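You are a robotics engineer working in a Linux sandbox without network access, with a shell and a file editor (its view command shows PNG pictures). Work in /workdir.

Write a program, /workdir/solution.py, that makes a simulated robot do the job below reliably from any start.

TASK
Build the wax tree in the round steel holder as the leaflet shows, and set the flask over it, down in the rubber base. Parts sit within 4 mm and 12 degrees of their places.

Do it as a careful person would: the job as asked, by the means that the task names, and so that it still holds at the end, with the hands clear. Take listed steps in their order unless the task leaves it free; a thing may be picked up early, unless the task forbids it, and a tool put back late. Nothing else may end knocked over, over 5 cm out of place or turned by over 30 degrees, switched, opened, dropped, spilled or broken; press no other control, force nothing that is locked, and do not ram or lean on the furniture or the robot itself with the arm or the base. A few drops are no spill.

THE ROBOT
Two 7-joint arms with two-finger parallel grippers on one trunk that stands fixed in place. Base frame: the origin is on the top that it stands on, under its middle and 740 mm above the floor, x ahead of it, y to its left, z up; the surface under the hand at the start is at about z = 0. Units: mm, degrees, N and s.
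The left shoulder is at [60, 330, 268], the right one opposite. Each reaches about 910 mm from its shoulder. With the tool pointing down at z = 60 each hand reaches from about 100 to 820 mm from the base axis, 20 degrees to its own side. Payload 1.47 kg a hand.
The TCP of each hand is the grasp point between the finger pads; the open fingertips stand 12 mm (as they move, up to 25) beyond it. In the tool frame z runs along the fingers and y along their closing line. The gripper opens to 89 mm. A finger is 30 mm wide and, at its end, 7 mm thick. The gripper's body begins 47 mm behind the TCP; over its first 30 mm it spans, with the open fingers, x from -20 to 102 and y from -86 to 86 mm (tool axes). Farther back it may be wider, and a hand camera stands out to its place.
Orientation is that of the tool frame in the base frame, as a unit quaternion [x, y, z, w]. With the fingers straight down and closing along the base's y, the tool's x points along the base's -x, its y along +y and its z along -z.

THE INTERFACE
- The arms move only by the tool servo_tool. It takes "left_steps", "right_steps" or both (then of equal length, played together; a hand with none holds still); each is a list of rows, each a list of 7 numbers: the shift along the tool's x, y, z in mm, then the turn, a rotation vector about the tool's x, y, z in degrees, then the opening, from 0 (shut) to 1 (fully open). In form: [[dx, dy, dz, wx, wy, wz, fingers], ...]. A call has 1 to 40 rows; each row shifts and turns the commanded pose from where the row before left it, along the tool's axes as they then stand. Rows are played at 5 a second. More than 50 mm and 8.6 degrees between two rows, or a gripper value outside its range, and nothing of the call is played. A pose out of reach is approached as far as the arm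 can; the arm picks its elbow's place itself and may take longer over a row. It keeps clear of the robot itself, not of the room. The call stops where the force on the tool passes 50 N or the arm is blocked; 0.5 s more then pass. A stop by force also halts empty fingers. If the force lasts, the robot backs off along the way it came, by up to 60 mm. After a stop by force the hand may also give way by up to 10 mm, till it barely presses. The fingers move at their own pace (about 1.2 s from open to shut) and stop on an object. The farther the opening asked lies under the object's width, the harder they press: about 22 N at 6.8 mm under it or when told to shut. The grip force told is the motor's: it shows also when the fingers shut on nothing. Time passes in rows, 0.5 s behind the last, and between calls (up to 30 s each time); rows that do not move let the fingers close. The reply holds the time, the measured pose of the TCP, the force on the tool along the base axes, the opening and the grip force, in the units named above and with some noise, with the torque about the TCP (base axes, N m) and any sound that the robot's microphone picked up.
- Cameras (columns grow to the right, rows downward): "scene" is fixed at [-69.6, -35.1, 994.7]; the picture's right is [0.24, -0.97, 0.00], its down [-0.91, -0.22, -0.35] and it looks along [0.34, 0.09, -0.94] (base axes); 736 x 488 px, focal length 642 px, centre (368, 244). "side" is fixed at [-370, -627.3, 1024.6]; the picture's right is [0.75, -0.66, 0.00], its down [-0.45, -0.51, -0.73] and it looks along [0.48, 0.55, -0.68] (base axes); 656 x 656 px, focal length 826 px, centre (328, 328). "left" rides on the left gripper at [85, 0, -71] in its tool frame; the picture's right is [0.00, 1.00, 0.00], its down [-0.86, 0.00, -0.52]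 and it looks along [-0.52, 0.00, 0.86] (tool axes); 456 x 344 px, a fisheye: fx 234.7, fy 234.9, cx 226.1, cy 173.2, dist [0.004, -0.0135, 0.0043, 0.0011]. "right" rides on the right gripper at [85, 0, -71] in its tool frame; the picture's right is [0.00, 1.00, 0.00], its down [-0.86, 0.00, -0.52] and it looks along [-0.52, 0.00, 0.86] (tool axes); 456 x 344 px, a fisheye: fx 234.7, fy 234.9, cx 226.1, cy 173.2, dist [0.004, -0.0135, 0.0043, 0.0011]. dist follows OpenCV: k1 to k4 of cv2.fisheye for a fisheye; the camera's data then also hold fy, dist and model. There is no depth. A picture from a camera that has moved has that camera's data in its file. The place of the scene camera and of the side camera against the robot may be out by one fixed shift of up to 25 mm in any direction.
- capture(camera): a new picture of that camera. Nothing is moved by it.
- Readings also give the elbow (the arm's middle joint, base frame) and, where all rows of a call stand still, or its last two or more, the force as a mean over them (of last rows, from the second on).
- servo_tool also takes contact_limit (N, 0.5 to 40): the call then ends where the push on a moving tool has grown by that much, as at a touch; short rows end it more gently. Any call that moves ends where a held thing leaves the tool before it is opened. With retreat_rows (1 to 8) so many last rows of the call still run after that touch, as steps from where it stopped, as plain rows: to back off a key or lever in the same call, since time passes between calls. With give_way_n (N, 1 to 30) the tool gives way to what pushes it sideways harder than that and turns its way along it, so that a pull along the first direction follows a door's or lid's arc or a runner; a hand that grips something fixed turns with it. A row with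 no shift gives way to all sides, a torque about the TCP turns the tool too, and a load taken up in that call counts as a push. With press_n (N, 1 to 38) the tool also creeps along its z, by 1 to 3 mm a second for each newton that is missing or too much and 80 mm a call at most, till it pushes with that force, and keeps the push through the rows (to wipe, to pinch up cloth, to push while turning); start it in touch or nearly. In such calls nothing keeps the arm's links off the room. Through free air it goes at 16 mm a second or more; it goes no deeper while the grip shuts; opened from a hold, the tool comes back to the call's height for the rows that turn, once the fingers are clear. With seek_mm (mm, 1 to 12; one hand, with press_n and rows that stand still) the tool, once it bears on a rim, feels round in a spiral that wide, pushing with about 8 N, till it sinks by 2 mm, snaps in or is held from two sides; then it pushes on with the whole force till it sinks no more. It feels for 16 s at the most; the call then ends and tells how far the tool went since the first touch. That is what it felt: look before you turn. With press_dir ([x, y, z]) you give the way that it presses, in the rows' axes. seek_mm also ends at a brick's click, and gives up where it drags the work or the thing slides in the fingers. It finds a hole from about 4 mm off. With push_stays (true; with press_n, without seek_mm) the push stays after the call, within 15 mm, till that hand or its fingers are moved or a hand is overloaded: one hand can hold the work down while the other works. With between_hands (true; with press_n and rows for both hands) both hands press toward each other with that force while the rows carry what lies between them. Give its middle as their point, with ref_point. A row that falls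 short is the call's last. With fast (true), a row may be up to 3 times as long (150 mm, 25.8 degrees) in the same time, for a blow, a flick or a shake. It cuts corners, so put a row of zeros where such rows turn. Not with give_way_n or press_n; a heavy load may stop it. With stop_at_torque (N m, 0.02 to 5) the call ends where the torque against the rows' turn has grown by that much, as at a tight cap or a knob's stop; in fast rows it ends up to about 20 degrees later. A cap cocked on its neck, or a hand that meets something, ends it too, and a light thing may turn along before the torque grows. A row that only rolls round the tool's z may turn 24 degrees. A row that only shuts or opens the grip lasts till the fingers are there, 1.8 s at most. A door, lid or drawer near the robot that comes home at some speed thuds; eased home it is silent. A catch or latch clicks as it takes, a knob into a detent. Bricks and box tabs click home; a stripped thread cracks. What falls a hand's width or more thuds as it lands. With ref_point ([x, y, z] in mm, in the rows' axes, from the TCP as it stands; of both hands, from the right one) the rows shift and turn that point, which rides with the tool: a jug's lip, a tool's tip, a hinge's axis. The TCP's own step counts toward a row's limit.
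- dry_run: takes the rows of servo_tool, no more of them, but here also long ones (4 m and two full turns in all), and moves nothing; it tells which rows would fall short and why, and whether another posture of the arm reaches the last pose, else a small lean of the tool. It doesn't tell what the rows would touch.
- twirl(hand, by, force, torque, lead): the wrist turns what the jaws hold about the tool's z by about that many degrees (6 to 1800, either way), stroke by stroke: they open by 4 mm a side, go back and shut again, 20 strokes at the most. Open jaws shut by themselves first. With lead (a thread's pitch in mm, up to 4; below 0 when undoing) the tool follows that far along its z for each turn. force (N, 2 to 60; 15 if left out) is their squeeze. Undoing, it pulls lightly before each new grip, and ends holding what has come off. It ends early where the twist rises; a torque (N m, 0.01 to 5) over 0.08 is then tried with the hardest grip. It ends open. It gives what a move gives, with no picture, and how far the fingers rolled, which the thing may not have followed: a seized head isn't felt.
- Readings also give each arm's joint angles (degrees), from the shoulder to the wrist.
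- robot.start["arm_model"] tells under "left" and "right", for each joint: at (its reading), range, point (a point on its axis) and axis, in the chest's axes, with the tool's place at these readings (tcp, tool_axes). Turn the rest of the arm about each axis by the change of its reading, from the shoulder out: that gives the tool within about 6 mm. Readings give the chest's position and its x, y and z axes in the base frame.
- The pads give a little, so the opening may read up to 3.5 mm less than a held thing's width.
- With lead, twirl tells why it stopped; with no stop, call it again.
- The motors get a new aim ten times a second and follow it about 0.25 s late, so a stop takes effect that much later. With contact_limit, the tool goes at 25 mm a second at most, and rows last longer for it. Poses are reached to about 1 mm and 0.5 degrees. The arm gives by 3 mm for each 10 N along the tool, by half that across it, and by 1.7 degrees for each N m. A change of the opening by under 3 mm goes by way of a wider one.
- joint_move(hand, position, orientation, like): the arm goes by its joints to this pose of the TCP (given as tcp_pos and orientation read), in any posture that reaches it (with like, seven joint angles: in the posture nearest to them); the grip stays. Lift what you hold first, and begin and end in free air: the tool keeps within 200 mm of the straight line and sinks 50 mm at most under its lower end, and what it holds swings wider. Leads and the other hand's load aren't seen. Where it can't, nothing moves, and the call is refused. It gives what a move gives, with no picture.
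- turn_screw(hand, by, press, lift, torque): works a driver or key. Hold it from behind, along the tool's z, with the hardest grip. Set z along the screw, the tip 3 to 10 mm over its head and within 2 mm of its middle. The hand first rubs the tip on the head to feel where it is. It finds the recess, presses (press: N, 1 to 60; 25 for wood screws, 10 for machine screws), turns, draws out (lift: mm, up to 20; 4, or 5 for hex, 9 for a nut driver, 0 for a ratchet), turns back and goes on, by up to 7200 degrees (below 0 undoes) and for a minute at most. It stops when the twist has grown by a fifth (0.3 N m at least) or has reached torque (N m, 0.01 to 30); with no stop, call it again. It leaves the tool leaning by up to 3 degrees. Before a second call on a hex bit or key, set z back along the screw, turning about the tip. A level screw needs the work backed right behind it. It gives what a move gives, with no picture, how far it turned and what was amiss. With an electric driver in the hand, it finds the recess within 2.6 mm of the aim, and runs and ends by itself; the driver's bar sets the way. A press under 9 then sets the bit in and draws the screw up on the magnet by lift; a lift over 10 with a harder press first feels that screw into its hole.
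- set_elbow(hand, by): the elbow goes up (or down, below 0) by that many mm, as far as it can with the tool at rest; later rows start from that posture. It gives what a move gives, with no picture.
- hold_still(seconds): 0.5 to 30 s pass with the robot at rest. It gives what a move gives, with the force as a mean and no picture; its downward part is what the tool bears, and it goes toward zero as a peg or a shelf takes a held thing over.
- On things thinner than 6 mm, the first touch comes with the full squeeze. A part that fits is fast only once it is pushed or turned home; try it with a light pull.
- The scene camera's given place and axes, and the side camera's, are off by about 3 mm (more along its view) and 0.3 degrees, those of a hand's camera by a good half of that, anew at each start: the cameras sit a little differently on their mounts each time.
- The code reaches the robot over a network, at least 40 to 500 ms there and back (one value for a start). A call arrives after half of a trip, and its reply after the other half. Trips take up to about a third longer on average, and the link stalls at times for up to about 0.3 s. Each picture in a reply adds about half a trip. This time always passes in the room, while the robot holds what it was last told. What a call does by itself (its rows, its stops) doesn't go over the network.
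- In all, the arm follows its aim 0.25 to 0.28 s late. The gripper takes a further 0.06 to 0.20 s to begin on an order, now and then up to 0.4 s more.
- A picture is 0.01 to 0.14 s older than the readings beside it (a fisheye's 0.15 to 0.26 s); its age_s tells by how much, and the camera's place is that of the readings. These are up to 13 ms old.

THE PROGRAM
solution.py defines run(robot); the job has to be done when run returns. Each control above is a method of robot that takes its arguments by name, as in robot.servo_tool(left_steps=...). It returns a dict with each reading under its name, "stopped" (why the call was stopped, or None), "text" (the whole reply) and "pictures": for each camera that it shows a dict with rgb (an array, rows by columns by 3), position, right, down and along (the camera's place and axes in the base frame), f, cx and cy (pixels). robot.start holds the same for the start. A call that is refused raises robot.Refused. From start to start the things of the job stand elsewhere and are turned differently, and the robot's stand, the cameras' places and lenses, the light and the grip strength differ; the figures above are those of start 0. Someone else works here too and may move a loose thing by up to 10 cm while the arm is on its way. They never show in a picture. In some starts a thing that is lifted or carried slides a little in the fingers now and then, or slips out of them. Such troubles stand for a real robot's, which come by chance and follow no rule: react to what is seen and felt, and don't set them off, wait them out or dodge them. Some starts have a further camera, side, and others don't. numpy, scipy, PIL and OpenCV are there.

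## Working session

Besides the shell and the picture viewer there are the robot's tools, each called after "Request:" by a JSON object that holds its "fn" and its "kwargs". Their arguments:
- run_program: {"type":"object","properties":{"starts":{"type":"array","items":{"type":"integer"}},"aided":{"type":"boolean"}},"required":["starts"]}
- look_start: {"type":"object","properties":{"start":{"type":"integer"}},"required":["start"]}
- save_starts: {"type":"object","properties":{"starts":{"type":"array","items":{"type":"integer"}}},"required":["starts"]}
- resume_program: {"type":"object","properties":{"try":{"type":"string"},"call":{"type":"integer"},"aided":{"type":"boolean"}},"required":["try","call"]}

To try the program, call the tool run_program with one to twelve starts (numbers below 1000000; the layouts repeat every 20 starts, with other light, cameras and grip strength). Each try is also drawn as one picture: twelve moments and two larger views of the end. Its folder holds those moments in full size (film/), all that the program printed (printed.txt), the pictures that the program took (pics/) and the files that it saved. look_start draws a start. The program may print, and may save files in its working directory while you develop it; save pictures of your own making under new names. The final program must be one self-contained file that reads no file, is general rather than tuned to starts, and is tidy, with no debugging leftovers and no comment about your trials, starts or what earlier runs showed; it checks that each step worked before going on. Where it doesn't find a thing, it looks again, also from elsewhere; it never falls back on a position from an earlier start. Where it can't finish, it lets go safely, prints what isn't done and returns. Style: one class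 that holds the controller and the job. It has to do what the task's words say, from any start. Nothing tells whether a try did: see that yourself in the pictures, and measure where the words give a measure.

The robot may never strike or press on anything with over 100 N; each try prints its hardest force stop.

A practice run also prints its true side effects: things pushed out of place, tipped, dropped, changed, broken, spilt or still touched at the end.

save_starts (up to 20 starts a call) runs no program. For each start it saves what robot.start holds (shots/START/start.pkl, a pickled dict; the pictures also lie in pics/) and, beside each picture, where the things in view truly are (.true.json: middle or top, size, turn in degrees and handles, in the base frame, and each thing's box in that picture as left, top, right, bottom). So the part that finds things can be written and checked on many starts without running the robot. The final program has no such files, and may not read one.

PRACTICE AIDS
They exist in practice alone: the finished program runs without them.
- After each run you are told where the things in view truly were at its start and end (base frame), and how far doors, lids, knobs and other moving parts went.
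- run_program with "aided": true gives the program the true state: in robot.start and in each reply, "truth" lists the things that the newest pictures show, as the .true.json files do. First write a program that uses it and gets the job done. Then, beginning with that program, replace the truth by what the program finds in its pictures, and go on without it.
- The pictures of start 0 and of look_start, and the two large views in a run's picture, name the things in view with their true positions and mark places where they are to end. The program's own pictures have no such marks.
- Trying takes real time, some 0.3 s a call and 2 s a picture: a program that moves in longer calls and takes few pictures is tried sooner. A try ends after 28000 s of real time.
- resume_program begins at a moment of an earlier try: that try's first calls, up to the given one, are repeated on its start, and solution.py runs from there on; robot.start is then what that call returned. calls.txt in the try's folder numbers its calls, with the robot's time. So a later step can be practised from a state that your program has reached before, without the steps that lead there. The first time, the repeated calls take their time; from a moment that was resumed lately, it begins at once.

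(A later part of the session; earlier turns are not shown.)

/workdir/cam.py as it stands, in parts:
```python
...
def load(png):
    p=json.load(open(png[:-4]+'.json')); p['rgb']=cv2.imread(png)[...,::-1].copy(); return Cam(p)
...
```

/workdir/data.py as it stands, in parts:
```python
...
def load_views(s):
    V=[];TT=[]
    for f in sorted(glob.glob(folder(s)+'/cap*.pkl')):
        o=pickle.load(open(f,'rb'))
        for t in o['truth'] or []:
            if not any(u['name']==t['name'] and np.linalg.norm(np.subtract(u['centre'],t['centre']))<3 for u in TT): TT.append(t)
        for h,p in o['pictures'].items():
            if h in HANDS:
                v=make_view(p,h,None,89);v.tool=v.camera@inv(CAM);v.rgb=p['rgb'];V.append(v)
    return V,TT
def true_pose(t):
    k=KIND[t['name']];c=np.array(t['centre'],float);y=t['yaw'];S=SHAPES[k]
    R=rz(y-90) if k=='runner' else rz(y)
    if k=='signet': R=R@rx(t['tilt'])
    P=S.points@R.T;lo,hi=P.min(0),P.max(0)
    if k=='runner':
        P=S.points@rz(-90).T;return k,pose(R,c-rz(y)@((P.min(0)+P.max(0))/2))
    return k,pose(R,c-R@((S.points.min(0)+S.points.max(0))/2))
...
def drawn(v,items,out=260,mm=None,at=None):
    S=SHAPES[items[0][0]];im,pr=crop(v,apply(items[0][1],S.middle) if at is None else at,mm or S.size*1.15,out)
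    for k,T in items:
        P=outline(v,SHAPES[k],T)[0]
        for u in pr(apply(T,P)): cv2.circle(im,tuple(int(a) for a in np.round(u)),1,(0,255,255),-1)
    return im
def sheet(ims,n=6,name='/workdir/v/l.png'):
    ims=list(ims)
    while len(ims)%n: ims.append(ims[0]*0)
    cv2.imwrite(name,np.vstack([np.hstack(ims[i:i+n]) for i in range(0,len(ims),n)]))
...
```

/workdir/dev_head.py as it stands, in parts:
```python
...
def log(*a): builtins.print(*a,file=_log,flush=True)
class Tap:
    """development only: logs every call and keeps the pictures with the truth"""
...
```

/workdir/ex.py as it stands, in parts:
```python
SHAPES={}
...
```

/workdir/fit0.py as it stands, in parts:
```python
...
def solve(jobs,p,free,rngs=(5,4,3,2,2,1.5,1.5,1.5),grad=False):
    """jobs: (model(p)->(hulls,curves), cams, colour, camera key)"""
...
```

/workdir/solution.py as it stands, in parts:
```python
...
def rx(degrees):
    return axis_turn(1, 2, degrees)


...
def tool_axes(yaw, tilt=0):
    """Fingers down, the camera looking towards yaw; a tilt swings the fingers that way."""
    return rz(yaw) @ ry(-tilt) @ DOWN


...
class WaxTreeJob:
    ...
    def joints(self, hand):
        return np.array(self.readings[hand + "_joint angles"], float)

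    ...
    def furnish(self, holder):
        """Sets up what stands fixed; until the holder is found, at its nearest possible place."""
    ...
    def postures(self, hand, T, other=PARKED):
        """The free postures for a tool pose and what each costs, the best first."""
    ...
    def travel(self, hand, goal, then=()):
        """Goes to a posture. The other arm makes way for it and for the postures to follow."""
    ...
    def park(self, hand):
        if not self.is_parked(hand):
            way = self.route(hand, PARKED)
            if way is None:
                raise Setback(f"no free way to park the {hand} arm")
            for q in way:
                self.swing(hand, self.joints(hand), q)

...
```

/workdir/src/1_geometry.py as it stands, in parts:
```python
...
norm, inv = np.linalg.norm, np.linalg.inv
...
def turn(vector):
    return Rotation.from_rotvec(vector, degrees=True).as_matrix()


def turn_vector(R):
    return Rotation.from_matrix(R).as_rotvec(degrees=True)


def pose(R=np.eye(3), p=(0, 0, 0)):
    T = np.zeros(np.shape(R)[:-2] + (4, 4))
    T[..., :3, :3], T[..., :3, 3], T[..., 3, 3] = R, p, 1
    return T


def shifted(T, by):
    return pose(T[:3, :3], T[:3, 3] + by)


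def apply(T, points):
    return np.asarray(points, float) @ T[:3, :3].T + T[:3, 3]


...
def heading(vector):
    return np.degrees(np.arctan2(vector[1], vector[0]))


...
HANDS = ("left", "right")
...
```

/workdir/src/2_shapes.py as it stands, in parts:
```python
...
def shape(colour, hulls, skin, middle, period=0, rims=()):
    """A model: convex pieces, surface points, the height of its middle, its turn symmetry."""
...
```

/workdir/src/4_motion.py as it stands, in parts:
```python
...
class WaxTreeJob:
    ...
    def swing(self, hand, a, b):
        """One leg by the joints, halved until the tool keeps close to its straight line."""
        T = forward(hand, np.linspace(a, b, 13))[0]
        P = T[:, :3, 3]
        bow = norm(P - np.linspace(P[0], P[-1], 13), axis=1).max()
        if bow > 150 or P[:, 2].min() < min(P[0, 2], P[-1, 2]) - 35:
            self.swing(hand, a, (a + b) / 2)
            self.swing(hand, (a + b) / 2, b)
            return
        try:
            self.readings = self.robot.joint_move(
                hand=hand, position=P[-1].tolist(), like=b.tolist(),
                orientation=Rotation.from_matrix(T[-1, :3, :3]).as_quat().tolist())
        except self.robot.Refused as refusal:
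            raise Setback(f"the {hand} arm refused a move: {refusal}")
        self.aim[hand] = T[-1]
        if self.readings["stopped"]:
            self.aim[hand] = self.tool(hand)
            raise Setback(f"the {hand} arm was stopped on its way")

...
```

```bash
cd /workdir && cat > src/3_vision.py <<'EOF'
# ---------------------------------------------------------------- pictures

# The colours of the things as ratios to the colour of the mat.
COLOURS = {"red": (1.4, 0.27, 0.35), "purple": (0.85, 0.35, 1.1), "blue": (0.45, 0.85, 1.4),
           "olive": (0.6, 0.48, 0.35), "black": (0.35, 0.27, 0.33), "wood": (1.75, 0.96, 0.76)}


def make_view(picture, hand, screens):
    """A picture with its camera; screens are the poses and boxes of the hands that may hide things."""
    u, _, vt = np.linalg.svd(np.array([picture["right"], picture["down"], picture["along"]]).T)
    rgb = np.asarray(picture["rgb"], np.float32)
    smooth = cv2.GaussianBlur(rgb, (0, 0), 2)[::4, ::4].reshape(-1, 3)
    smooth = smooth[smooth.min(1) > 25]
    green = smooth[:, 1] ** 2 / (smooth[:, 0] * smooth[:, 2])
    mat = np.median(smooth[green > np.percentile(green, 80)], axis=0)
    return SimpleNamespace(
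        hand=hand, screens=screens, camera=pose(u @ vt, picture["position"]), maps={},
        focal=np.array([picture["f"], picture["fy"]]), dist=list(picture["dist"])[::-1] + [1],
        centre=np.array([picture["cx"], picture["cy"]]), colour=(rgb / mat).astype(np.float32))


def project(view, points):
    P = (points - view.camera[:3, 3]) @ view.camera[:3, :3]
    r = norm(P[..., :2], axis=-1, keepdims=True) + 1e-9
    t = np.minimum(np.arctan2(r, P[..., 2:]), 1.5)
    return view.centre + view.focal * P[..., :2] * t * np.polyval(view.dist, t * t) / r


def sight_lines(view, pixels):
    xy = (np.asarray(pixels, float) - view.centre) / view.focal
    t = d = norm(xy, axis=-1, keepdims=True) + 1e-9
    for _ in range(5):
        t = d / np.polyval(view.dist, t * t)
    return np.concatenate([xy / d * np.sin(t), np.cos(t)], -1) @ view.camera[:3, :3].T


def at_height(view, pixel, z):
    eye, line = view.camera[:3, 3], sight_lines(view, pixel)
    return eye + line * (z - eye[2]) / min(line[2], -0.05)


def sample(image, pixels, how=cv2.INTER_LINEAR):
    pixels = np.asarray(pixels, np.float32)
    return cv2.remap(image, pixels[..., 0], pixels[..., 1], how)


def in_sight(view, points):
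    """Which points lie inside the picture with no hand before them."""
    pixels = project(view, points)
    seen = ((pixels > 4) & (pixels < np.array(view.colour.shape[1::-1]) - 5)).all(1)
    seen &= norm(pixels - view.centre, axis=1) < 228
    for T, boxes in view.screens:
        eye = apply(inv(T), view.camera[:3, 3])
        lines = apply(inv(T), points) - eye + 1e-9
        cuts = (boxes[:, :, None] - eye) / lines
        enter, leave = cuts.min(1).max(2), cuts.max(1).min(2)
        seen &= ~((enter < leave) & (enter > 0) & (enter < 1)).any(0)
    return seen


def silhouette(model, pixels, margin):
    """The model's area in four times the picture's fineness, its corner, and the hulls' borders."""
    corner = np.floor(pixels.min(0)) - margin
    width, height = (np.ceil(pixels.max(0)) + margin + 1 - corner).astype(int)
    mask, borders = np.zeros((4 * height, 4 * width), np.uint8), []
    fine = np.round(((pixels - corner) * 4 + 1.5) * 16).astype(np.int32)
    for hull in model.hulls:
        borders.append(hull[cv2.convexHull(fine[hull], returnPoints=False)[:, 0]])
        cv2.fillConvexPoly(mask, fine[borders[-1]], 1, cv2.LINE_8, 4)
    return mask, corner, borders


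def outline(view, model, T):
    """Model points on the visible outline, and the outward direction in the picture at each."""
    pixels = project(view, apply(T, model.points))
    mask, corner, borders = silhouette(model, pixels, 4)
    a = np.concatenate(borders + model.rims)
    b = np.concatenate([np.append(k[1:], k[0]) for k in borders + model.rims])
    sides = pixels[b] - pixels[a]
    lengths = norm(sides, axis=1) + 1e-9
    way = np.concatenate([[0], np.cumsum(lengths)])
    stops = np.arange(0.75, way[-1], 1.5)
    k = np.searchsorted(way, stops) - 1
    share = ((stops - way[k]) / lengths[k])[:, None]
    normals = sides[k, ::-1] * [1, -1] / lengths[k, None]
    outer = np.ones(len(k), bool)
    for out in (0.6, 2):
        probe = (pixels[a[k]] + sides[k] * share + out * normals - corner) * 4 + 2
        outer &= mask[probe[:, 1].astype(int), probe[:, 0].astype(int)] == 0
    outer |= k >= sum(map(len, borders))
    points = (model.points[a[k]] * (1 - share) + model.points[b[k]] * share)[outer]
    seen = in_sight(view, apply(T, points))
    return points[seen], normals[outer][seen]


def edge_offsets(view, pixels, normals, reach, colour):
    """How far along each normal the picture shows the thing's edge, and how clearly."""
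    s = np.arange(-reach - 2, reach + 2.1, 0.5)
    profiles = sample(view.colour, pixels[:, None] + s[:, None] * normals[:, None], cv2.INTER_CUBIC)
    slopes = 2 * gaussian_filter1d(profiles, 1.2, axis=1, order=1)
    if colour in COLOURS:
        contrast = profiles[:, -4:].mean(1) - COLOURS[colour]
        slope = np.einsum("nsc,nc->ns", slopes, contrast) / (norm(contrast, axis=1)[:, None] + 0.15)
    else:
        slope = norm(slopes, axis=2)
    k = (slope * np.exp(-0.5 * (s / reach) ** 2))[:, 4:-4].argmax(1) + 4
    rows = np.arange(len(k))
    for _ in range(2):
        k += (slope[rows, k + 1] > slope[rows, k]).astype(int) - (slope[rows, k - 1] > slope[rows, k])
    before, peak, after = slope[rows, k - 1], slope[rows, k], slope[rows, k + 1]
    bend = np.minimum(before - 2 * peak + after, -1e-6)
    return s[k] + 0.5 * np.clip(0.5 * (before - after) / bend, -1, 1), np.clip(peak / 0.1, 0, 1) ** 2


def edge_equations(view, thing, reach):
    """Linear equations for a shift and turn of the thing and of the camera, from its edges."""
    model = SHAPES[thing.kind]
    points, normals = outline(view, model, thing.T)
    if len(points) < 12:
        return None
    P = apply(thing.T, points)
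    pixels = project(view, P)
    offsets, weights = edge_offsets(view, pixels, normals, reach, model.colour)
    G = ((project(view, P + 0.1 * np.eye(3)[:, None]) - pixels) * normals).sum(2).T / 0.1
    by_thing = np.hstack([G, np.radians(np.cross(P - apply(thing.T, model.middle), G))])
    G, P = G @ view.camera[:3, :3], apply(inv(view.camera), P)
    return by_thing, -np.hstack([G, np.radians(np.cross(P, G))]), offsets, weights


def fit(things, views, slacks, reaches=(3, 2, 1.5, 1.5), cameras=()):
    """Moves the things, each within its slack, so that their outlines meet the pictures' edges.

    The mounts of the named cameras are fitted too; their corrections are returned.
    """
    slack = np.concatenate([*slacks, *[[1.5] * 3 + [0.2] * 3] * len(cameras)])
    moved, mounts = np.zeros(len(slack)), {hand: np.eye(4) for hand in cameras}
    for reach in reaches:
        blocks = []
        for (k, thing), view in itertools.product(enumerate(things), views):
            equations = edge_equations(view, thing, reach)
            if equations:
                J = np.zeros((len(equations[2]), len(slack) // 6, 6))
                J[:, k] = equations[0]
                if view.hand in cameras:
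                    J[:, len(things) + cameras.index(view.hand)] = equations[1]
                blocks.append((J.reshape(len(J), -1), *equations[2:]))
        if not blocks:
            break
        J, offsets, weights = map(np.concatenate, zip(*blocks))
        step = np.zeros(len(slack))
        for _ in range(4):
            w = weights / (1 + ((offsets - J @ step) / (reach / 3)) ** 2) / (reach / 2) ** 2
            step = np.linalg.solve(J.T * w @ J + np.diag(slack ** -2.0),
                                   J.T @ (w * offsets) - moved / slack ** 2)
        moved += step
        steps = step.reshape(-1, 2, 3)
        for thing, (shift, spin) in zip(things, steps):
            middle = apply(thing.T, SHAPES[thing.kind].middle)
            thing.T = pose(turn(spin), middle + shift) @ shifted(thing.T, -middle)
        for hand, (shift, spin) in zip(cameras, steps[len(things):]):
            mounts[hand] = mounts[hand] @ pose(turn(spin), shift)
            for view in views:
                if view.hand == hand:
                    view.camera = view.camera @ pose(turn(spin), shift)
    return mounts


EOF
sed -i 's/v=make_view(p,h,None,89);v.tool=v.camera@inv(CAM);/v=make_view(p,h,[]);v.tool=v.camera@inv(CAM);v.screens=[(v.tool,hand_boxes(89)[:9])];/' data.py
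cat > t1.py <<'EOF'
exec(open('/workdir/data.py').read())
HOLD={}
def rough_holder(v):
    gx,gy=np.meshgrid(np.arange(120,460,2.),np.arange(-190,160,2.),indexing='ij')
    c=np.log(sample(v.colour,project(v,np.stack([gx,gy,0*gx+6],-1)))+.03)
    a,b=c[...,0]-c[...,1],c[...,2]-c[...,1]
    m=(((a>.1)&(b>.02)&(a<.6)&(c[...,1]>-.6))|(c.min(-1)>.45)).astype(np.float32)
    r=np.hypot(*np.mgrid[-40:41,-40:41])*2;k=((r<62)/(r<62).sum()-((r>66)&(r<78))/((r>66)&(r<78)).sum()).astype(np.float32)
    s=cv2.filter2D(m,-1,k);i=np.unravel_index(s.argmax(),s.shape);return np.array([gx[i],gy[i],0]),s.max()
FLAT=[4,4,.01,.01,.01,10];FREE=[3,3,3,10,10,10]
def seeded(s):
    V,TT=load_views(s);H,sc=rough_holder(V[0])
    th=[SimpleNamespace(kind='holder',T=pose(p=H),t=None)]+[SimpleNamespace(kind=k,T=T,t=t) for t in TT for k,T in [true_pose(t)]]
    for t in th:
        t.slack=FLAT
        if t.kind=='signet':
            if t.t['centre'][2]>4.5: t.slack=FREE
            else: t.T[2,3]=1.85
        elif t.kind=='band': t.T[2,3]=6.3
        else: t.T[2,3]=4 if t.T[2,3]>2 else 0
        t.T0=t.T.copy()
    return V,th,sc
if __name__=='__main__':
  out={}
  for s in map(int,sys.argv[1:]):
    V,th,sc=seeded(s);t0=_t.time()
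    m=fit(th,V,[t.slack for t in th],(5,4,3,2,2,1.5,1.5,1.5),HANDS)
    print(s,'%.2f'%sc,len(th),'t %.1f'%(_t.time()-t0),th[0].T[:3,3],'%.2f'%heading(th[0].T[:,0]),*[np.r_[m[h][:3,3],turn_vector(m[h][:3,:3])] for h in HANDS])
    d=np.array([apply(t.T,SHAPES[t.kind].middle)-apply(t.T0,SHAPES[t.kind].middle) for t in th[1:] if t.slack is FLAT]);print('   vs truth',d.mean(0),d.std(0),abs(d).max(0))
    pickle.dump((th,m),open('v/fit%d.pkl'%s,'wb'))
EOF
python t1.py 0 1 2 3
```

```text
0 0.87 17 t 9.8 [336.63 -70.01   0.02] 0.04 [ 1.05  0.61 -0.05 -0.2   0.04 -0.16] [ 0.47 -1.49 -2.45 -0.21 -0.02 -0.02]
   vs truth [-0.77 -0.02 -0.  ] [0.27 0.42 0.  ] [1.31 0.77 0.  ]
1 0.49 17 t 12.4 [336.99 -69.43   0.02] -0.07 [-1.08 -0.26  3.3  -0.23  0.23  0.18] [-0.93  0.42  1.73 -0.05  0.    0.07]
   vs truth [0.25 0.62 0.  ] [0.61 0.47 0.  ] [1.7  1.31 0.01]
2 0.84 17 t 15.9 [336.5  -69.97   0.02] 0.03 [ 1.69 -0.34 -0.18 -0.01  0.26  0.04] [ 2.66  0.57 -1.21  0.07  0.07 -0.2 ]
   vs truth [-0.59  0.01 -0.  ] [0.52 0.56 0.  ] [1.43 1.14 0.  ]
3 0.64 17 t 14.4 [337.12 -70.11   0.02] 0.15 [-0.03 -0.14 -1.39 -0.26 -0.05  0.18] [-1.49  0.94 -1.73 -0.23 -0.22 -0.22]
   vs truth [ 0.14 -0.28 -0.  ] [0.5  0.53 0.  ] [1.04 1.59 0.  ]
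```

```bash
cd /workdir && cat > t2.py <<'EOF'
exec(open('/workdir/data.py').read())
s=int(sys.argv[1]);V,_=load_views(s);th,m=pickle.load(open('v/fit%d.pkl'%s,'rb'))
for v in V: v.camera=v.camera@m[v.hand]
for i,v in enumerate(V):
    r=[]
    for t in th:
        e=edge_equations(v,t,1.5)
        if e is None or e[3].sum()<20: continue
        P,n=outline(v,SHAPES[t.kind],t.T);o,w=e[2],e[3]
        A=np.c_[n,np.ones(len(n))];x=np.zeros(3)
        for _ in range(4):
            ww=w/(1+((o-A@x)/.5)**2);x=np.linalg.solve(A.T*ww@A+np.eye(3),A.T@(ww*o))
        r.append('%s(%.1f %.1f|%.1f)'%(t.kind[:2],*x))
    print(i,v.hand[0],' '.join(r))
ims=[]
for t in th:
    if t.kind=='band' and any(u.kind=='band' for u in th[:th.index(t)] ) : continue
    vs=sorted([v for v in V if in_sight(v,apply(t.T,SHAPES[t.kind].points)).mean()>.9],key=lambda v:norm(v.camera[:3,3]-t.T[:3,3]))
    ims+=[drawn(v,[(t.kind,t.T)],230) for v in vs[:2]]
sheet(ims,7)
EOF
sed -i 's/th\[:th.index(t)\] /th[:[id(x) for x in th].index(id(t))]/' t2.py; python t2.py 0
```

```text
0 r ho(-0.5 -0.2|0.4) ba(-0.5 -0.1|-0.2) sh(-0.3 0.2|-0.2) ru(-0.4 0.2|0.1) si(-0.1 -0.1|0.2) si(0.3 0.0|0.1) si(0.5 0.1|0.1) si(-0.4 -0.0|-0.1) si(-0.3 0.0|0.1) lo(-0.1 0.1|-0.2) ru(-0.5 -0.3|-0.3) ba(-0.2 0.1|-0.2) ba(-0.3 -0.0|0.0) ba(-0.1 -0.1|0.1) ba(-0.2 -0.0|0.1) ba(-0.2 -0.1|0.1) he(-0.6 -0.1|-0.2)
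1 r ho(0.1 0.1|-0.1) ba(-0.3 -0.1|-0.2) sh(0.1 -0.0|-0.2) ru(0.3 -0.1|-0.1) si(0.3 -0.3|0.2) si(0.7 -0.2|0.0) si(-0.1 -0.3|0.1) lo(0.2 -0.1|-0.1) ru(0.2 -0.2|-0.1) ba(-0.0 0.4|-0.0) ba(-0.0 0.1|0.0) ba(0.3 0.9|0.4) he(0.0 -0.1|-0.1)
2 r ho(-0.1 0.1|0.0) ba(-0.3 0.5|-0.1) ru(0.1 -0.1|-0.1) si(0.5 -0.0|0.1) lo(0.3 0.2|-0.1) ru(0.3 0.1|-0.0) he(0.0 0.3|0.1)
3 r ho(0.3 0.2|-0.1) sh(0.1 0.1|-0.1) lo(0.3 0.2|-0.1) ru(-0.3 0.1|-0.0) ba(0.3 -0.3|0.0) he(0.4 0.2|-0.0)
4 r sh(-0.1 0.1|-0.0) ru(-0.6 0.0|0.0) ba(0.4 0.0|-0.2) ba(0.3 -0.1|0.0) ba(0.2 -0.0|0.1)
5 r ho(0.2 0.0|0.3) ba(0.1 0.4|-0.1) sh(0.0 -0.0|-0.1) ru(0.2 0.1|-0.0) si(0.3 -0.0|-0.2) he(0.3 -0.1|-0.1)
6 r ho(0.5 0.1|-0.1) ba(0.2 -0.0|-0.3) sh(0.7 0.2|-0.1) ru(0.4 0.1|-0.1) si(0.7 0.2|-0.2) lo(0.3 0.0|-0.1) ru(0.1 -0.1|-0.3) he(0.4 0.1|-0.2)
7 r ho(0.3 -0.5|0.3) ba(0.1 0.0|-0.3) sh(0.1 -0.1|-0.2) si(0.3 -0.5|-0.2) si(0.1 -0.3|-0.1) lo(0.5 -0.0|-0.1) ru(0.5 -0.3|-0.0) ba(0.1 0.2|-0.1) ba(-0.1 -0.1|-0.1) ba(-0.1 -0.1|-0.1) ba(-0.2 0.1|-0.1) ba(-0.0 -0.1|0.2) he(0.3 -0.4|-0.0)
8 r ho(-0.3 -0.0|0.2) sh(-0.1 -0.2|-0.1) ru(-0.0 -0.1|-0.1) si(-0.3 0.1|-0.1) si(-0.1 -0.1|-0.1) lo(-0.3 -0.2|-0.2) he(-0.4 0.1|-0.0)
9 r ho(-0.0 0.1|-0.1) sh(-0.2 0.2|-0.2) ru(-0.0 -0.1|-0.1) si(-0.1 -0.2|0.3) si(-0.4 -0.4|0.0) si(-0.1 -0.5|0.0) si(-0.2 0.0|-0.0) si(-0.1 -0.4|-0.0) lo(-0.1 0.3|-0.2) ba(-0.2 0.2|0.5) ba(-0.1 -0.1|0.4) ba(-0.4 0.1|0.3) ba(-0.5 -0.1|0.0) ba(-0.4 -0.2|-0.0) he(-0.2 0.2|0.0)
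10 r ho(-0.1 0.2|-0.1) sh(-0.2 0.4|-0.2) ru(-0.1 0.1|-0.0) si(-0.0 -0.1|0.4) si(-0.4 -0.1|-0.0) si(-0.1 -0.4|-0.0) si(-0.2 0.2|-0.1) si(-0.2 -0.2|-0.0) lo(-0.1 0.4|-0.1) ba(-0.1 0.4|0.6) ba(-0.0 -0.0|0.5) ba(-0.2 0.2|0.3) ba(-0.4 0.1|0.1) ba(-0.3 -0.0|-0.1) he(-0.3 0.4|0.0)
11 l sh(-0.1 0.2|-0.3) si(0.5 -0.1|0.1) ba(-0.0 0.2|0.0) ba(-0.1 0.2|0.1) ba(0.1 0.1|0.1) ba(0.0 0.2|0.1) ba(0.1 0.1|0.0)
12 l sh(-0.3 -0.1|-0.4) si(-0.1 0.0|-0.0) si(-0.8 0.4|0.3) si(-1.4 0.4|-0.0) ba(0.0 -0.1|0.0) ba(0.2 -0.0|-0.0) ba(0.2 -0.0|-0.0) ba(0.1 -0.0|-0.1) ba(-0.0 -0.1|0.0)
13 l ho(-0.6 -0.5|-0.6) ba(0.3 0.0|-0.3) ru(-0.0 -0.2|-0.4) si(-0.4 -0.1|0.0) si(-0.8 -0.3|0.2) si(-0.4 -0.4|0.1) si(0.1 -0.5|0.1) si(-0.7 -0.1|-0.1) ba(0.1 -0.0|0.0) ba(0.1 0.0|-0.0) ba(0.0 -0.0|-0.1) ba(0.6 -0.1|0.5) he(-0.0 -0.2|-0.5)
14 l ho(-0.2 0.2|-0.1) sh(0.1 -0.2|-0.4) ru(0.1 -0.4|-0.3) si(0.0 -0.0|0.0) si(-0.1 -0.4|0.2) si(-0.3 -0.2|-0.1) si(0.3 -0.4|0.0) si(-0.4 0.0|0.1) ba(0.3 -0.0|0.1) ba(0.5 0.1|0.1) ba(0.2 -0.2|-0.2) he(0.3 -0.1|-0.5)
15 l ho(0.0 0.4|0.0) ba(0.3 0.5|-0.3) ru(-0.5 0.3|-0.2) si(0.4 0.1|0.0) si(0.2 -0.1|-0.0) si(-0.3 0.3|0.1) si(-0.6 -0.1|-0.1) lo(-0.1 0.4|-0.4) ru(-0.1 0.2|-0.4) ba(-0.2 0.1|-0.0) ba(-0.1 0.4|-0.1) ba(-0.1 0.3|-0.1) ba(-0.1 0.4|0.0) ba(-0.1 0.5|0.1) he(-0.1 0.6|-0.4)
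16 l ho(1.0 -0.6|0.6) sh(0.9 -0.6|-0.3) ru(0.3 -0.5|-0.2) si(0.7 -0.6|-0.2) si(0.3 -0.1|-0.2) lo(1.0 -0.7|-0.4) he(1.2 -0.6|-0.2)
17 l ho(0.7 0.0|0.1) sh(0.5 0.2|-0.4) ru(0.3 -0.0|-0.3) si(-0.0 -0.4|-0.1) si(0.4 -0.5|-0.1) si(0.5 -0.2|-0.3) si(0.3 -0.3|-0.1) lo(1.1 0.3|-0.4) ba(0.0 0.3|0.5) ba(0.3 -0.0|0.4) ba(-0.0 0.2|0.4) ba(-0.0 0.3|0.2) ba(0.4 0.6|0.2) he(0.9 0.3|-0.1)
18 l ho(0.1 0.3|0.4) ba(0.3 0.7|-0.4) sh(-0.1 0.3|-0.4) si(0.1 0.4|-0.2) si(0.2 0.1|-0.2) lo(0.3 0.6|-0.5) ru(0.0 0.0|-0.4) ba(0.0 0.2|-0.2) ba(0.0 0.4|-0.1) ba(0.1 0.4|-0.2) ba(-0.0 0.4|-0.0) he(0.0 0.7|-0.2)
19 l ho(-1.0 -0.6|0.6) ba(-0.4 0.4|0.1) sh(-0.8 -0.4|-0.4) ru(-0.4 -0.6|-0.2) si(-0.8 -0.7|-0.2) he(-1.2 -0.5|-0.2)
20 l ho(-0.6 -0.1|0.1) ba(-0.4 -0.2|-0.6) sh(-0.4 0.3|-0.4) ru(-0.1 0.1|-0.4) si(-0.5 0.2|-0.1) lo(-0.7 0.1|-0.5) ru(-0.5 -0.1|-0.5) he(-0.8 0.3|-0.4)
```

View /workdir/v/l.png

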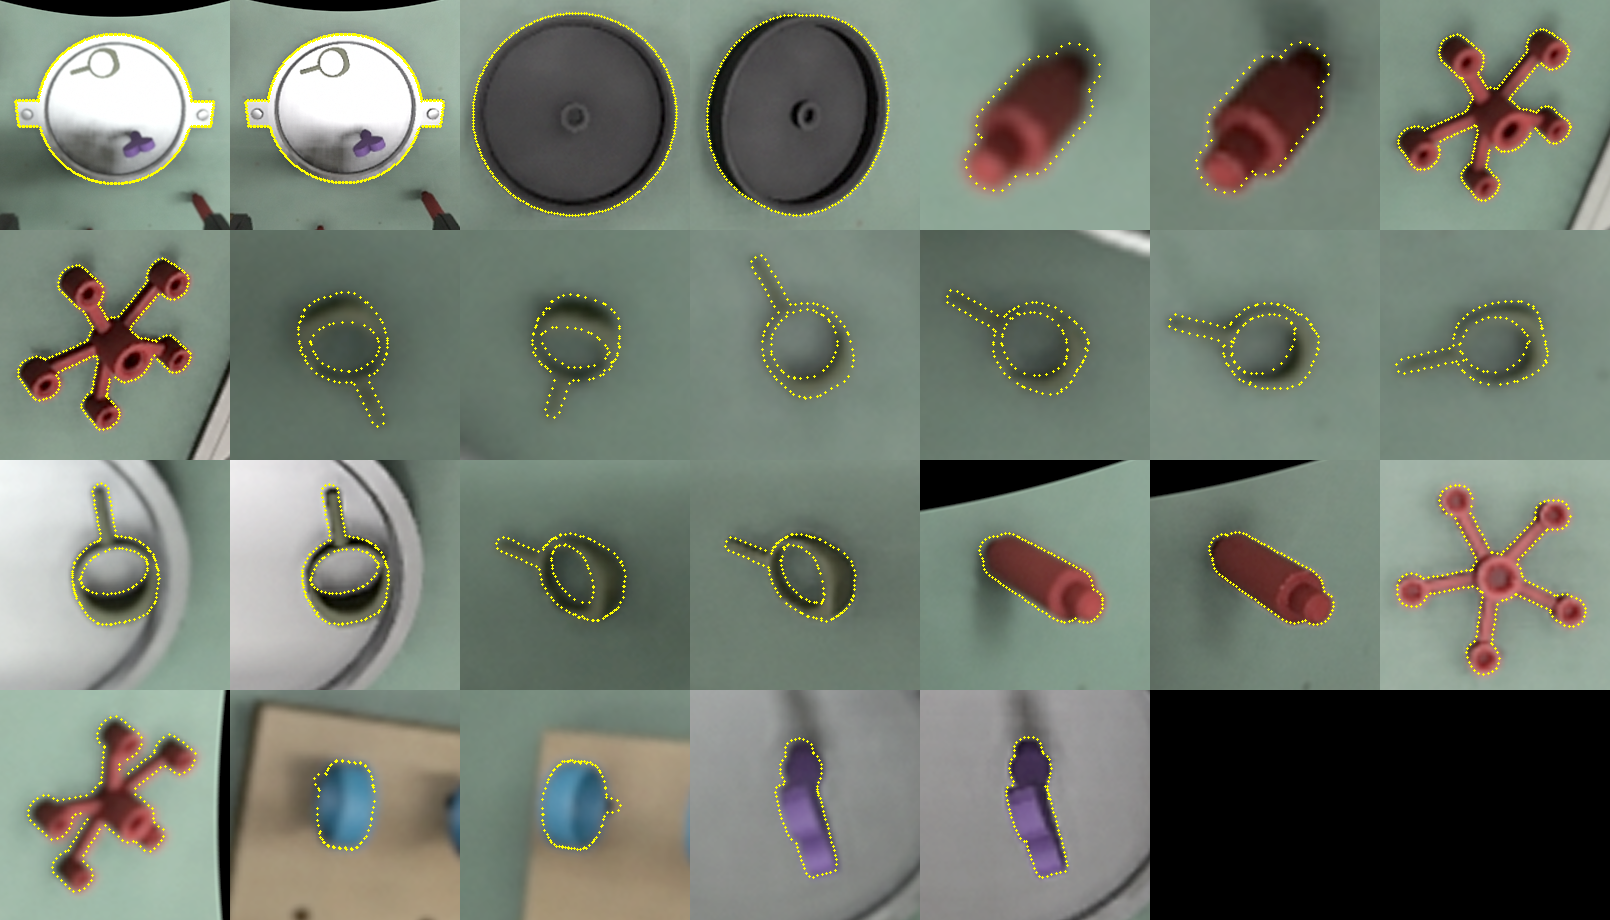

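```bash
cd /workdir && cat > t3.py <<'EOF'
exec(open('/workdir/t1.py').read().split("if __name__")[0])
for s in map(int,sys.argv[1:]):
  for h in HANDS:
    V,th,sc=seeded(s);V=[v for v in V if v.hand==h]
    V=V[4:] if h=='left' else V[:2]+V[5:]
    th=[t for t in th if norm(t.T[:2,3]-th[0].T[:2,3])<200 and t.kind not in('band','base')]
    m=fit(th,V,[t.slack for t in th],(5,4,3,2,2,1.5,1.5,1.5,1.5),(h,))
    d=np.array([apply(t.T,SHAPES[t.kind].middle)-apply(t.T0,SHAPES[t.kind].middle) for t in th[1:] if t.slack is FLAT])
    out=[]
    for v in V:
        E=[(outline(v,SHAPES[t.kind],t.T)[1],e) for t in th for e in [edge_equations(v,t,1.5)] if e]
        n=np.concatenate([e[0] for e in E]);o=np.concatenate([e[1][2] for e in E]);w=np.concatenate([e[1][3] for e in E]);x=np.zeros(2)
        for _ in range(4):
            ww=w/(1+((o-n@x)/.5)**2);x=np.linalg.solve(n.T*ww@n+np.eye(2),n.T@(ww*o))
        out.append('(%.1f %.1f)'%tuple(x))
    print(s,h[0],len(th),th[0].T[:2,3],'%.2f'%heading(th[0].T[:,0]),np.r_[m[h][:3,3],turn_vector(m[h][:3,:3])],'vs truth',d.mean(0)[:2],' '.join(out))
EOF
(python t3.py 0 1 2 3 > v/a.txt &  python t3.py 6 11 7 9 > v/b.txt; wait); cat v/a.txt v/b.txt
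```

```text
0 l 7 [335.87 -69.97] 0.22 [ 0.66  0.2   0.89 -0.36  0.18 -0.24] vs truth [-1.13 -0.2 ] (-0.2 -0.1) (0.1 -0.2) (-0.1 0.4) (0.1 0.0) (-0.1 -0.2) (0.1 0.3)
0 r 7 [336.91 -69.99] 0.12 [ 0.15 -1.59 -2.2  -0.22  0.06 -0.08] vs truth [-0.4  -0.24] (-0.4 0.1) (0.2 -0.0) (-0.2 -0.0) (0.1 0.0) (0.1 -0.1) (-0.0 -0.1) (0.1 -0.0) (0.0 0.2)
1 l 7 [334.71 -69.76] -1.96 [-0.7   1.62 -3.37 -0.02  0.21  0.01] vs truth [0.72 0.19] (0.6 0.2) (-0.1 -0.0) (-0.0 0.3) (0.0 -0.2) (-0.2 -0.2) (-0.0 0.0)
1 r 7 [333.6  -69.18] 2.00 [-0.85  2.29 -4.86  0.02 -0.01  0.05] vs truth [-0.45  0.6 ] (0.2 -0.0) (-0.1 0.2) (-0.2 -0.2) (0.1 0.1) (0.1 -0.2) (0.3 0.0) (-0.2 0.2) (-0.0 0.1)
2 l 5 [336.1  -70.24] -0.08 [ 1.81 -0.33  0.03 -0.05  0.19  0.14] vs truth [-0.77  0.64] (-0.0 -0.0) (0.1 -0.5) (-0.1 0.4) (-0.1 0.1) (0.0 -0.2) (0.0 0.5)
2 r 5 [336.82 -69.69] -0.12 [ 2.58  0.61 -0.72  0.11  0.01 -0.08] vs truth [-0.11  1.21] (-0.2 -0.0) (-0.0 -0.1) (-0.2 -0.0) (0.0 0.2) (0.1 -0.2) (0.3 -0.1) (-0.2 0.3) (-0.1 0.1)
3 l 5 [335.72 -70.53] -0.15 [-0.4  -0.    0.16 -0.3  -0.01  0.36] vs truth [-0.92 -0.65] (-0.0 -0.3) (0.3 -0.4) (0.0 0.3) (-0.6 -0.4) (-0.1 0.0) (0.2 0.7)
3 r 5 [337.31 -69.97] 0.13 [-1.69  0.88 -1.42 -0.23 -0.2  -0.2 ] vs truth [ 0.53 -0.02] (-0.1 0.1) (-0.2 -0.2) (0.0 -0.2) (-0.0 0.3) (0.1 0.1) (0.2 -0.4) (-0.2 0.2) (0.0 0.0)
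6 l 6 [286.14 -19.97] 0.21 [ 1.6  -1.67  3.21 -0.3   0.13  0.09] vs truth [-0.53 -0.36] (-0.3 -0.2) (0.2 -0.0) (-0.2 0.3) (0.2 -0.3) (-0.1 0.0) (-0.1 0.0)
6 r 6 [287.1  -19.56] 0.07 [-0.94 -0.14  1.94 -0.4   0.04 -0.27] vs truth [0.19 0.02] (-0.2 0.1) (0.2 -0.2) (-0.1 0.0) (0.0 0.1) (-0.2 -0.3) (-0.1 -0.1) (0.4 -0.1) (-0.0 0.3)
11 l 6 [284.45 -20.48] 2.04 [-1.35  2.17 -1.3   0.34  0.03 -0.09] vs truth [0.28 0.93] (0.2 0.5) (-0.0 -0.1) (-0.1 0.1) (0.1 0.1) (0.2 -0.2) (-0.2 -0.1)
11 r 6 [286.24 -20.74] 0.03 [-1.23 -0.32  0.63  0.01 -0.03  0.04] vs truth [-0.66 -1.34] (-0.6 0.2) (0.4 -0.8) (0.7 0.7) (-0.4 -0.1) (-0.3 -0.0) (0.1 -0.5) (0.2 -0.1) (-0.1 0.2)
7 l 5 [337.8  -19.96] 0.01 [ 0.99 -1.36  1.22 -0.18  0.09 -0.03] vs truth [ 0.24 -0.21] (-0.1 -0.1) (0.0 -0.3) (-0.1 1.0) (0.1 0.1) (-0.0 -0.1) (0.1 0.4)
7 r 5 [336.18 -20.18] 0.19 [-1.45 -2.64  1.47 -0.5   0.03 -0.16] vs truth [-1.73 -0.11] (-0.1 0.1) (0.4 -0.4) (-0.2 -0.1) (0.0 0.1) (0.1 -0.0) (-0.2 -0.2) (0.2 0.1) (-0.0 0.4)
9 l 7 [336.11 -19.78] 0.06 [ 0.64 -0.92  0.72 -0.24 -0.1  -0.09] vs truth [-1.13  0.5 ] (-0.1 -0.2) (0.0 -0.2) (-0.1 0.6) (0.1 -0.0) (-0.0 -0.1) (-0.1 0.2)
9 r 7 [337.46 -19.41] 0.27 [ 0.23 -0.89  0.04 -0.33  0.14 -0.13] vs truth [0.61 0.67] (-0.2 -0.1) (0.0 -0.1) (0.1 -0.1) (-0.1 0.2) (0.0 -0.0) (-0.1 -0.2) (0.1 0.1) (0.1 0.2)
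```

```bash
cd /workdir && cat > ex.py <<'EOF'
def cam_tool(p,yaw,tilt):
    R=tool_axes(yaw,tilt);return pose(R,np.array(p,float)-R@[85,0,-71])
def rough_holder(v):
    gx,gy=np.meshgrid(np.arange(120,460,2.),np.arange(-190,160,2.),indexing='ij')
    c=np.log(sample(v.colour,project(v,np.stack([gx,gy,0*gx+6],-1)))+.03)
    a,b=c[...,0]-c[...,1],c[...,2]-c[...,1]
    m=(((a>.1)&(b>.02)&(a<.6)&(c[...,1]>-.6))|(c.min(-1)>.45)).astype(np.float32)
    r=np.hypot(*np.mgrid[-40:41,-40:41])*2;k=((r<62)/(r<62).sum()-((r>66)&(r<78))/((r>66)&(r<78)).sum()).astype(np.float32)
    s=cv2.filter2D(m,-1,k);i=np.unravel_index(s.argmax(),s.shape);return np.array([gx[i],gy[i],0]),s.max()
def aimed(P,d,yaw,tilt,off,roll=0):
    R=tool_axes(yaw,tilt)@rx(roll);v=R@[-np.sin(np.radians(off)),0,np.cos(np.radians(off))]
    return pose(R,P-v*d-R@[85,0,-71])
def run(robot):
    r=Tap(robot);j=WaxTreeJob(r)
    j.walls[1]=490
    def shot(h,T,tag,alt=False):
        q,c=j.postures(h,T)
        if not len(q): log('no posture',h,T[:3,3]);return
        k=0
        if alt:
            k=np.argmax(abs(q-j.joints(h)).max(1)-.5*c)
        try: j.travel(h,q[k])
        except Setback as e: log(e);return
        j.readings=r.hold_still(seconds=.7);r.extra=lambda:j.readings
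        o=r.capture(camera=h);log('PIC',r.n,tag,h);return make_view(o['pictures'][h],h,[])
    j.park('left')
    V=shot('right',cam_tool((370,-20,330),180,-10),'survey')
    H,s=rough_holder(V);log('holder',H,s);j.furnish(H)
    def calib(h,sg):
        for k,(yaw,tilt,off,d) in enumerate(((-90,-20,20,185),(-90,25,15,185),(-135,0,20,185),(180,0,15,175),(180,-25,20,175),(135,0,20,185),(90,-20,20,185),(90,25,15,185))):
            shot(h,aimed(H+5*Z,d,yaw*sg,tilt,off),'calib')
            if k in(0,3,6): shot(h,aimed(H+5*Z,d,yaw*sg,tilt,off),'alt',True)
    calib('right',1)
    j.park('right')
    calib('left',-1)
EOF
cat src/*.py dev_head.py ex.py > solution.py
```

```text
(no output)
```

Request:
{"fn": "run_program", "kwargs": {"starts": [0,7,9], "aided": true}}

```text
start 0: the program ran to its end; ended at 157 s after 83 calls; force stops 0; side effects: none; picture: runs/010_start0/film.png
truly, at the start (base frame, mm): rubber sprue base middle [404.0, -260.0, 10.0], turned -164.0 degrees; short wax trunk middle [214.0, -45.0, 14.0], turned -148.0 degrees; wax runner middle [462.0, -31.0, 9.0], turned 81.0 degrees; green signet pattern middle [168.0, 325.0, 4.0], turned 110.0 degrees; green signet pattern middle [354.0, 339.0, 4.0], turned -20.0 degrees; green signet pattern middle [322.0, 253.0, 4.0], turned 27.0 degrees; green signet pattern middle [377.0, -53.0, 8.0], turned 16.0 degrees; green signet pattern middle [302.0, 71.0, 4.0], turned -19.0 degrees; long wax trunk middle [255.0, -149.0, 23.0], turned -2.0 degrees; wax runner middle [273.0, -306.0, 9.0], turned 119.0 degrees; blue band pattern middle [231.0, 224.0, 25.0], turned -6.0 degrees; blue band pattern middle [227.0, 185.0, 25.0], turned -6.0 degrees; blue band pattern middle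 [223.0, 145.0, 25.0], turned -6.0 degrees; blue band pattern middle [218.0, 105.0, 25.0], turned -6.0 degrees; blue band pattern middle [214.0, 65.0, 25.0], turned -6.0 degrees; purple heart pattern middle [320.0, -87.0, 22.0], turned 112.0 degrees
truly, at the end (base frame, mm): rubber sprue base middle [404.0, -260.0, 10.0], turned -164.0 degrees; short wax trunk middle [214.0, -45.0, 14.0], turned -148.0 degrees; wax runner middle [462.0, -31.0, 9.0], turned 81.0 degrees; green signet pattern middle [168.0, 325.0, 4.0], turned 110.0 degrees; green signet pattern middle [354.0, 339.0, 4.0], turned -20.0 degrees; green signet pattern middle [322.0, 253.0, 4.0], turned 27.0 degrees; green signet pattern middle [334.0, -55.0, 8.0], turned 12.0 degrees; green signet pattern middle [302.0, 71.0, 4.0], turned -19.0 degrees; long wax trunk middle [255.0, -149.0, 23.0], turned -2.0 degrees; wax runner middle [273.0, -306.0, 9.0], turned 119.0 degrees; blue band pattern middle [231.0, 224.0, 25.0], turned -6.0 degrees; blue band pattern middle [227.0, 185.0, 25.0], turned -6.0 degrees; blue band pattern middle [223.0, 145.0, 25.0], turned -6.0 degrees; blue band pattern middle [218.0, 105.0, 25.0], turned -6.0 degrees; blue band pattern middle [214.0, 65.0, 25.0], turned -6.0 degrees; purple heart pattern middle [320.0, -87.0, 22.0], turned 112.0 degrees

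start 7: the program ran to its end; ended at 138 s after 86 calls; force stops 0; side effects: none; picture: runs/010_start7/film.png
truly, at the start (base frame, mm): rubber sprue base middle [446.0, -255.0, 10.0], turned -86.0 degrees; short wax trunk middle [244.0, -247.0, 14.0], turned 122.0 degrees; wax runner middle [143.0, 70.0, 9.0], turned -87.0 degrees; green signet pattern middle [176.0, 201.0, 4.0], turned -38.0 degrees; green signet pattern middle [477.0, 210.0, 4.0], turned -138.0 degrees; green signet pattern middle [494.0, 88.0, 4.0], turned -139.0 degrees; green signet pattern middle [311.0, -6.0, 8.0], turned 95.0 degrees; green signet pattern middle [427.0, 273.0, 4.0], turned -101.0 degrees; long wax trunk middle [492.0, -24.0, 23.0], turned 175.0 degrees; wax runner middle [128.0, -32.0, 9.0], turned -130.0 degrees; blue band pattern middle [309.0, 252.0, 25.0], turned -6.0 degrees; blue band pattern middle [305.0, 212.0, 25.0], turned -6.0 degrees; blue band pattern middle [301.0, 172.0, 25.0], turned -6.0 degrees; blue band pattern middle [297.0, 132.0, 25.0], turned -6.0 degrees; blue band pattern middle [293.0, 92.0, 25.0], turned -6.0 degrees; purple heart pattern middle [352.0, -6.0, 22.0], turned 28.0 degrees
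truly, at the end (base frame, mm): rubber sprue base middle [446.0, -255.0, 10.0], turned -86.0 degrees; short wax trunk middle [244.0, -247.0, 14.0], turned 122.0 degrees; wax runner middle [143.0, 70.0, 9.0], turned -87.0 degrees; green signet pattern middle [176.0, 201.0, 4.0], turned -38.0 degrees; green signet pattern middle [477.0, 210.0, 4.0], turned -138.0 degrees; green signet pattern middle [494.0, 88.0, 4.0], turned -139.0 degrees; green signet pattern middle [311.0, -6.0, 8.0], turned 95.0 degrees; green signet pattern middle [427.0, 273.0, 4.0], turned -101.0 degrees; long wax trunk middle [492.0, -24.0, 23.0], turned 175.0 degrees; wax runner middle [128.0, -32.0, 9.0], turned -130.0 degrees; blue band pattern middle [309.0, 252.0, 25.0], turned -6.0 degrees; blue band pattern middle [305.0, 212.0, 25.0], turned -6.0 degrees; blue band pattern middle [301.0, 172.0, 25.0], turned -6.0 degrees; blue band pattern middle [297.0, 132.0, 25.0], turned -6.0 degrees; blue band pattern middle [293.0, 92.0, 25.0], turned -6.0 degrees; purple heart pattern middle [352.0, -6.0, 22.0], turned 28.0 degrees

start 9: the program ran to its end; ended at 149 s after 86 calls; force stops 0; side effects: none; picture: runs/010_start9/film.png
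truly, at the start (base frame, mm): rubber sprue base middle [419.0, -220.0, 10.0], turned 112.0 degrees; short wax trunk middle [284.0, -132.0, 14.0], turned -29.0 degrees; wax runner middle [160.0, 31.0, 9.0], turned 34.0 degrees; green signet pattern middle [321.0, 23.0, 8.0], turned -52.0 degrees; green signet pattern middle [225.0, -120.0, 4.0], turned 151.0 degrees; green signet pattern middle [450.0, 235.0, 4.0], turned 119.0 degrees; green signet pattern middle [451.0, 186.0, 4.0], turned -3.0 degrees; green signet pattern middle [332.0, 340.0, 4.0], turned -107.0 degrees; long wax trunk middle [501.0, 155.0, 23.0], turned -176.0 degrees; wax runner middle [263.0, -197.0, 9.0], turned 107.0 degrees; blue band pattern middle [316.0, 264.0, 25.0], turned 2.0 degrees; blue band pattern middle [317.0, 224.0, 25.0], turned 2.0 degrees; blue band pattern middle [318.0, 184.0, 25.0], turned 2.0 degrees; blue band pattern middle [320.0, 144.0, 25.0], turned 2.0 degrees; blue band pattern middle [321.0, 104.0, 25.0], turned 2.0 degrees; purple heart pattern middle [457.0, -47.0, 18.0], turned 86.0 degrees
truly, at the end (base frame, mm): rubber sprue base middle [419.0, -220.0, 10.0], turned 112.0 degrees; short wax trunk middle [284.0, -132.0, 14.0], turned -29.0 degrees; wax runner middle [160.0, 31.0, 9.0], turned 34.0 degrees; green signet pattern middle [321.0, 23.0, 8.0], turned -52.0 degrees; green signet pattern middle [225.0, -120.0, 4.0], turned 151.0 degrees; green signet pattern middle [450.0, 235.0, 4.0], turned 119.0 degrees; green signet pattern middle [451.0, 186.0, 4.0], turned -3.0 degrees; green signet pattern middle [332.0, 340.0, 4.0], turned -107.0 degrees; long wax trunk middle [501.0, 155.0, 23.0], turned -176.0 degrees; wax runner middle [263.0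, -197.0, 9.0], turned 107.0 degrees; blue band pattern middle [317.0, 279.0, 25.0], turned 7.0 degrees; blue band pattern middle [322.0, 239.0, 25.0], turned 7.0 degrees; blue band pattern middle [327.0, 199.0, 25.0], turned 7.0 degrees; blue band pattern middle [332.0, 159.0, 25.0], turned 7.0 degrees; blue band pattern middle [336.0, 118.0, 25.0], turned 84.0 degrees; purple heart pattern middle [457.0, -47.0, 18.0], turned 86.0 degrees
```

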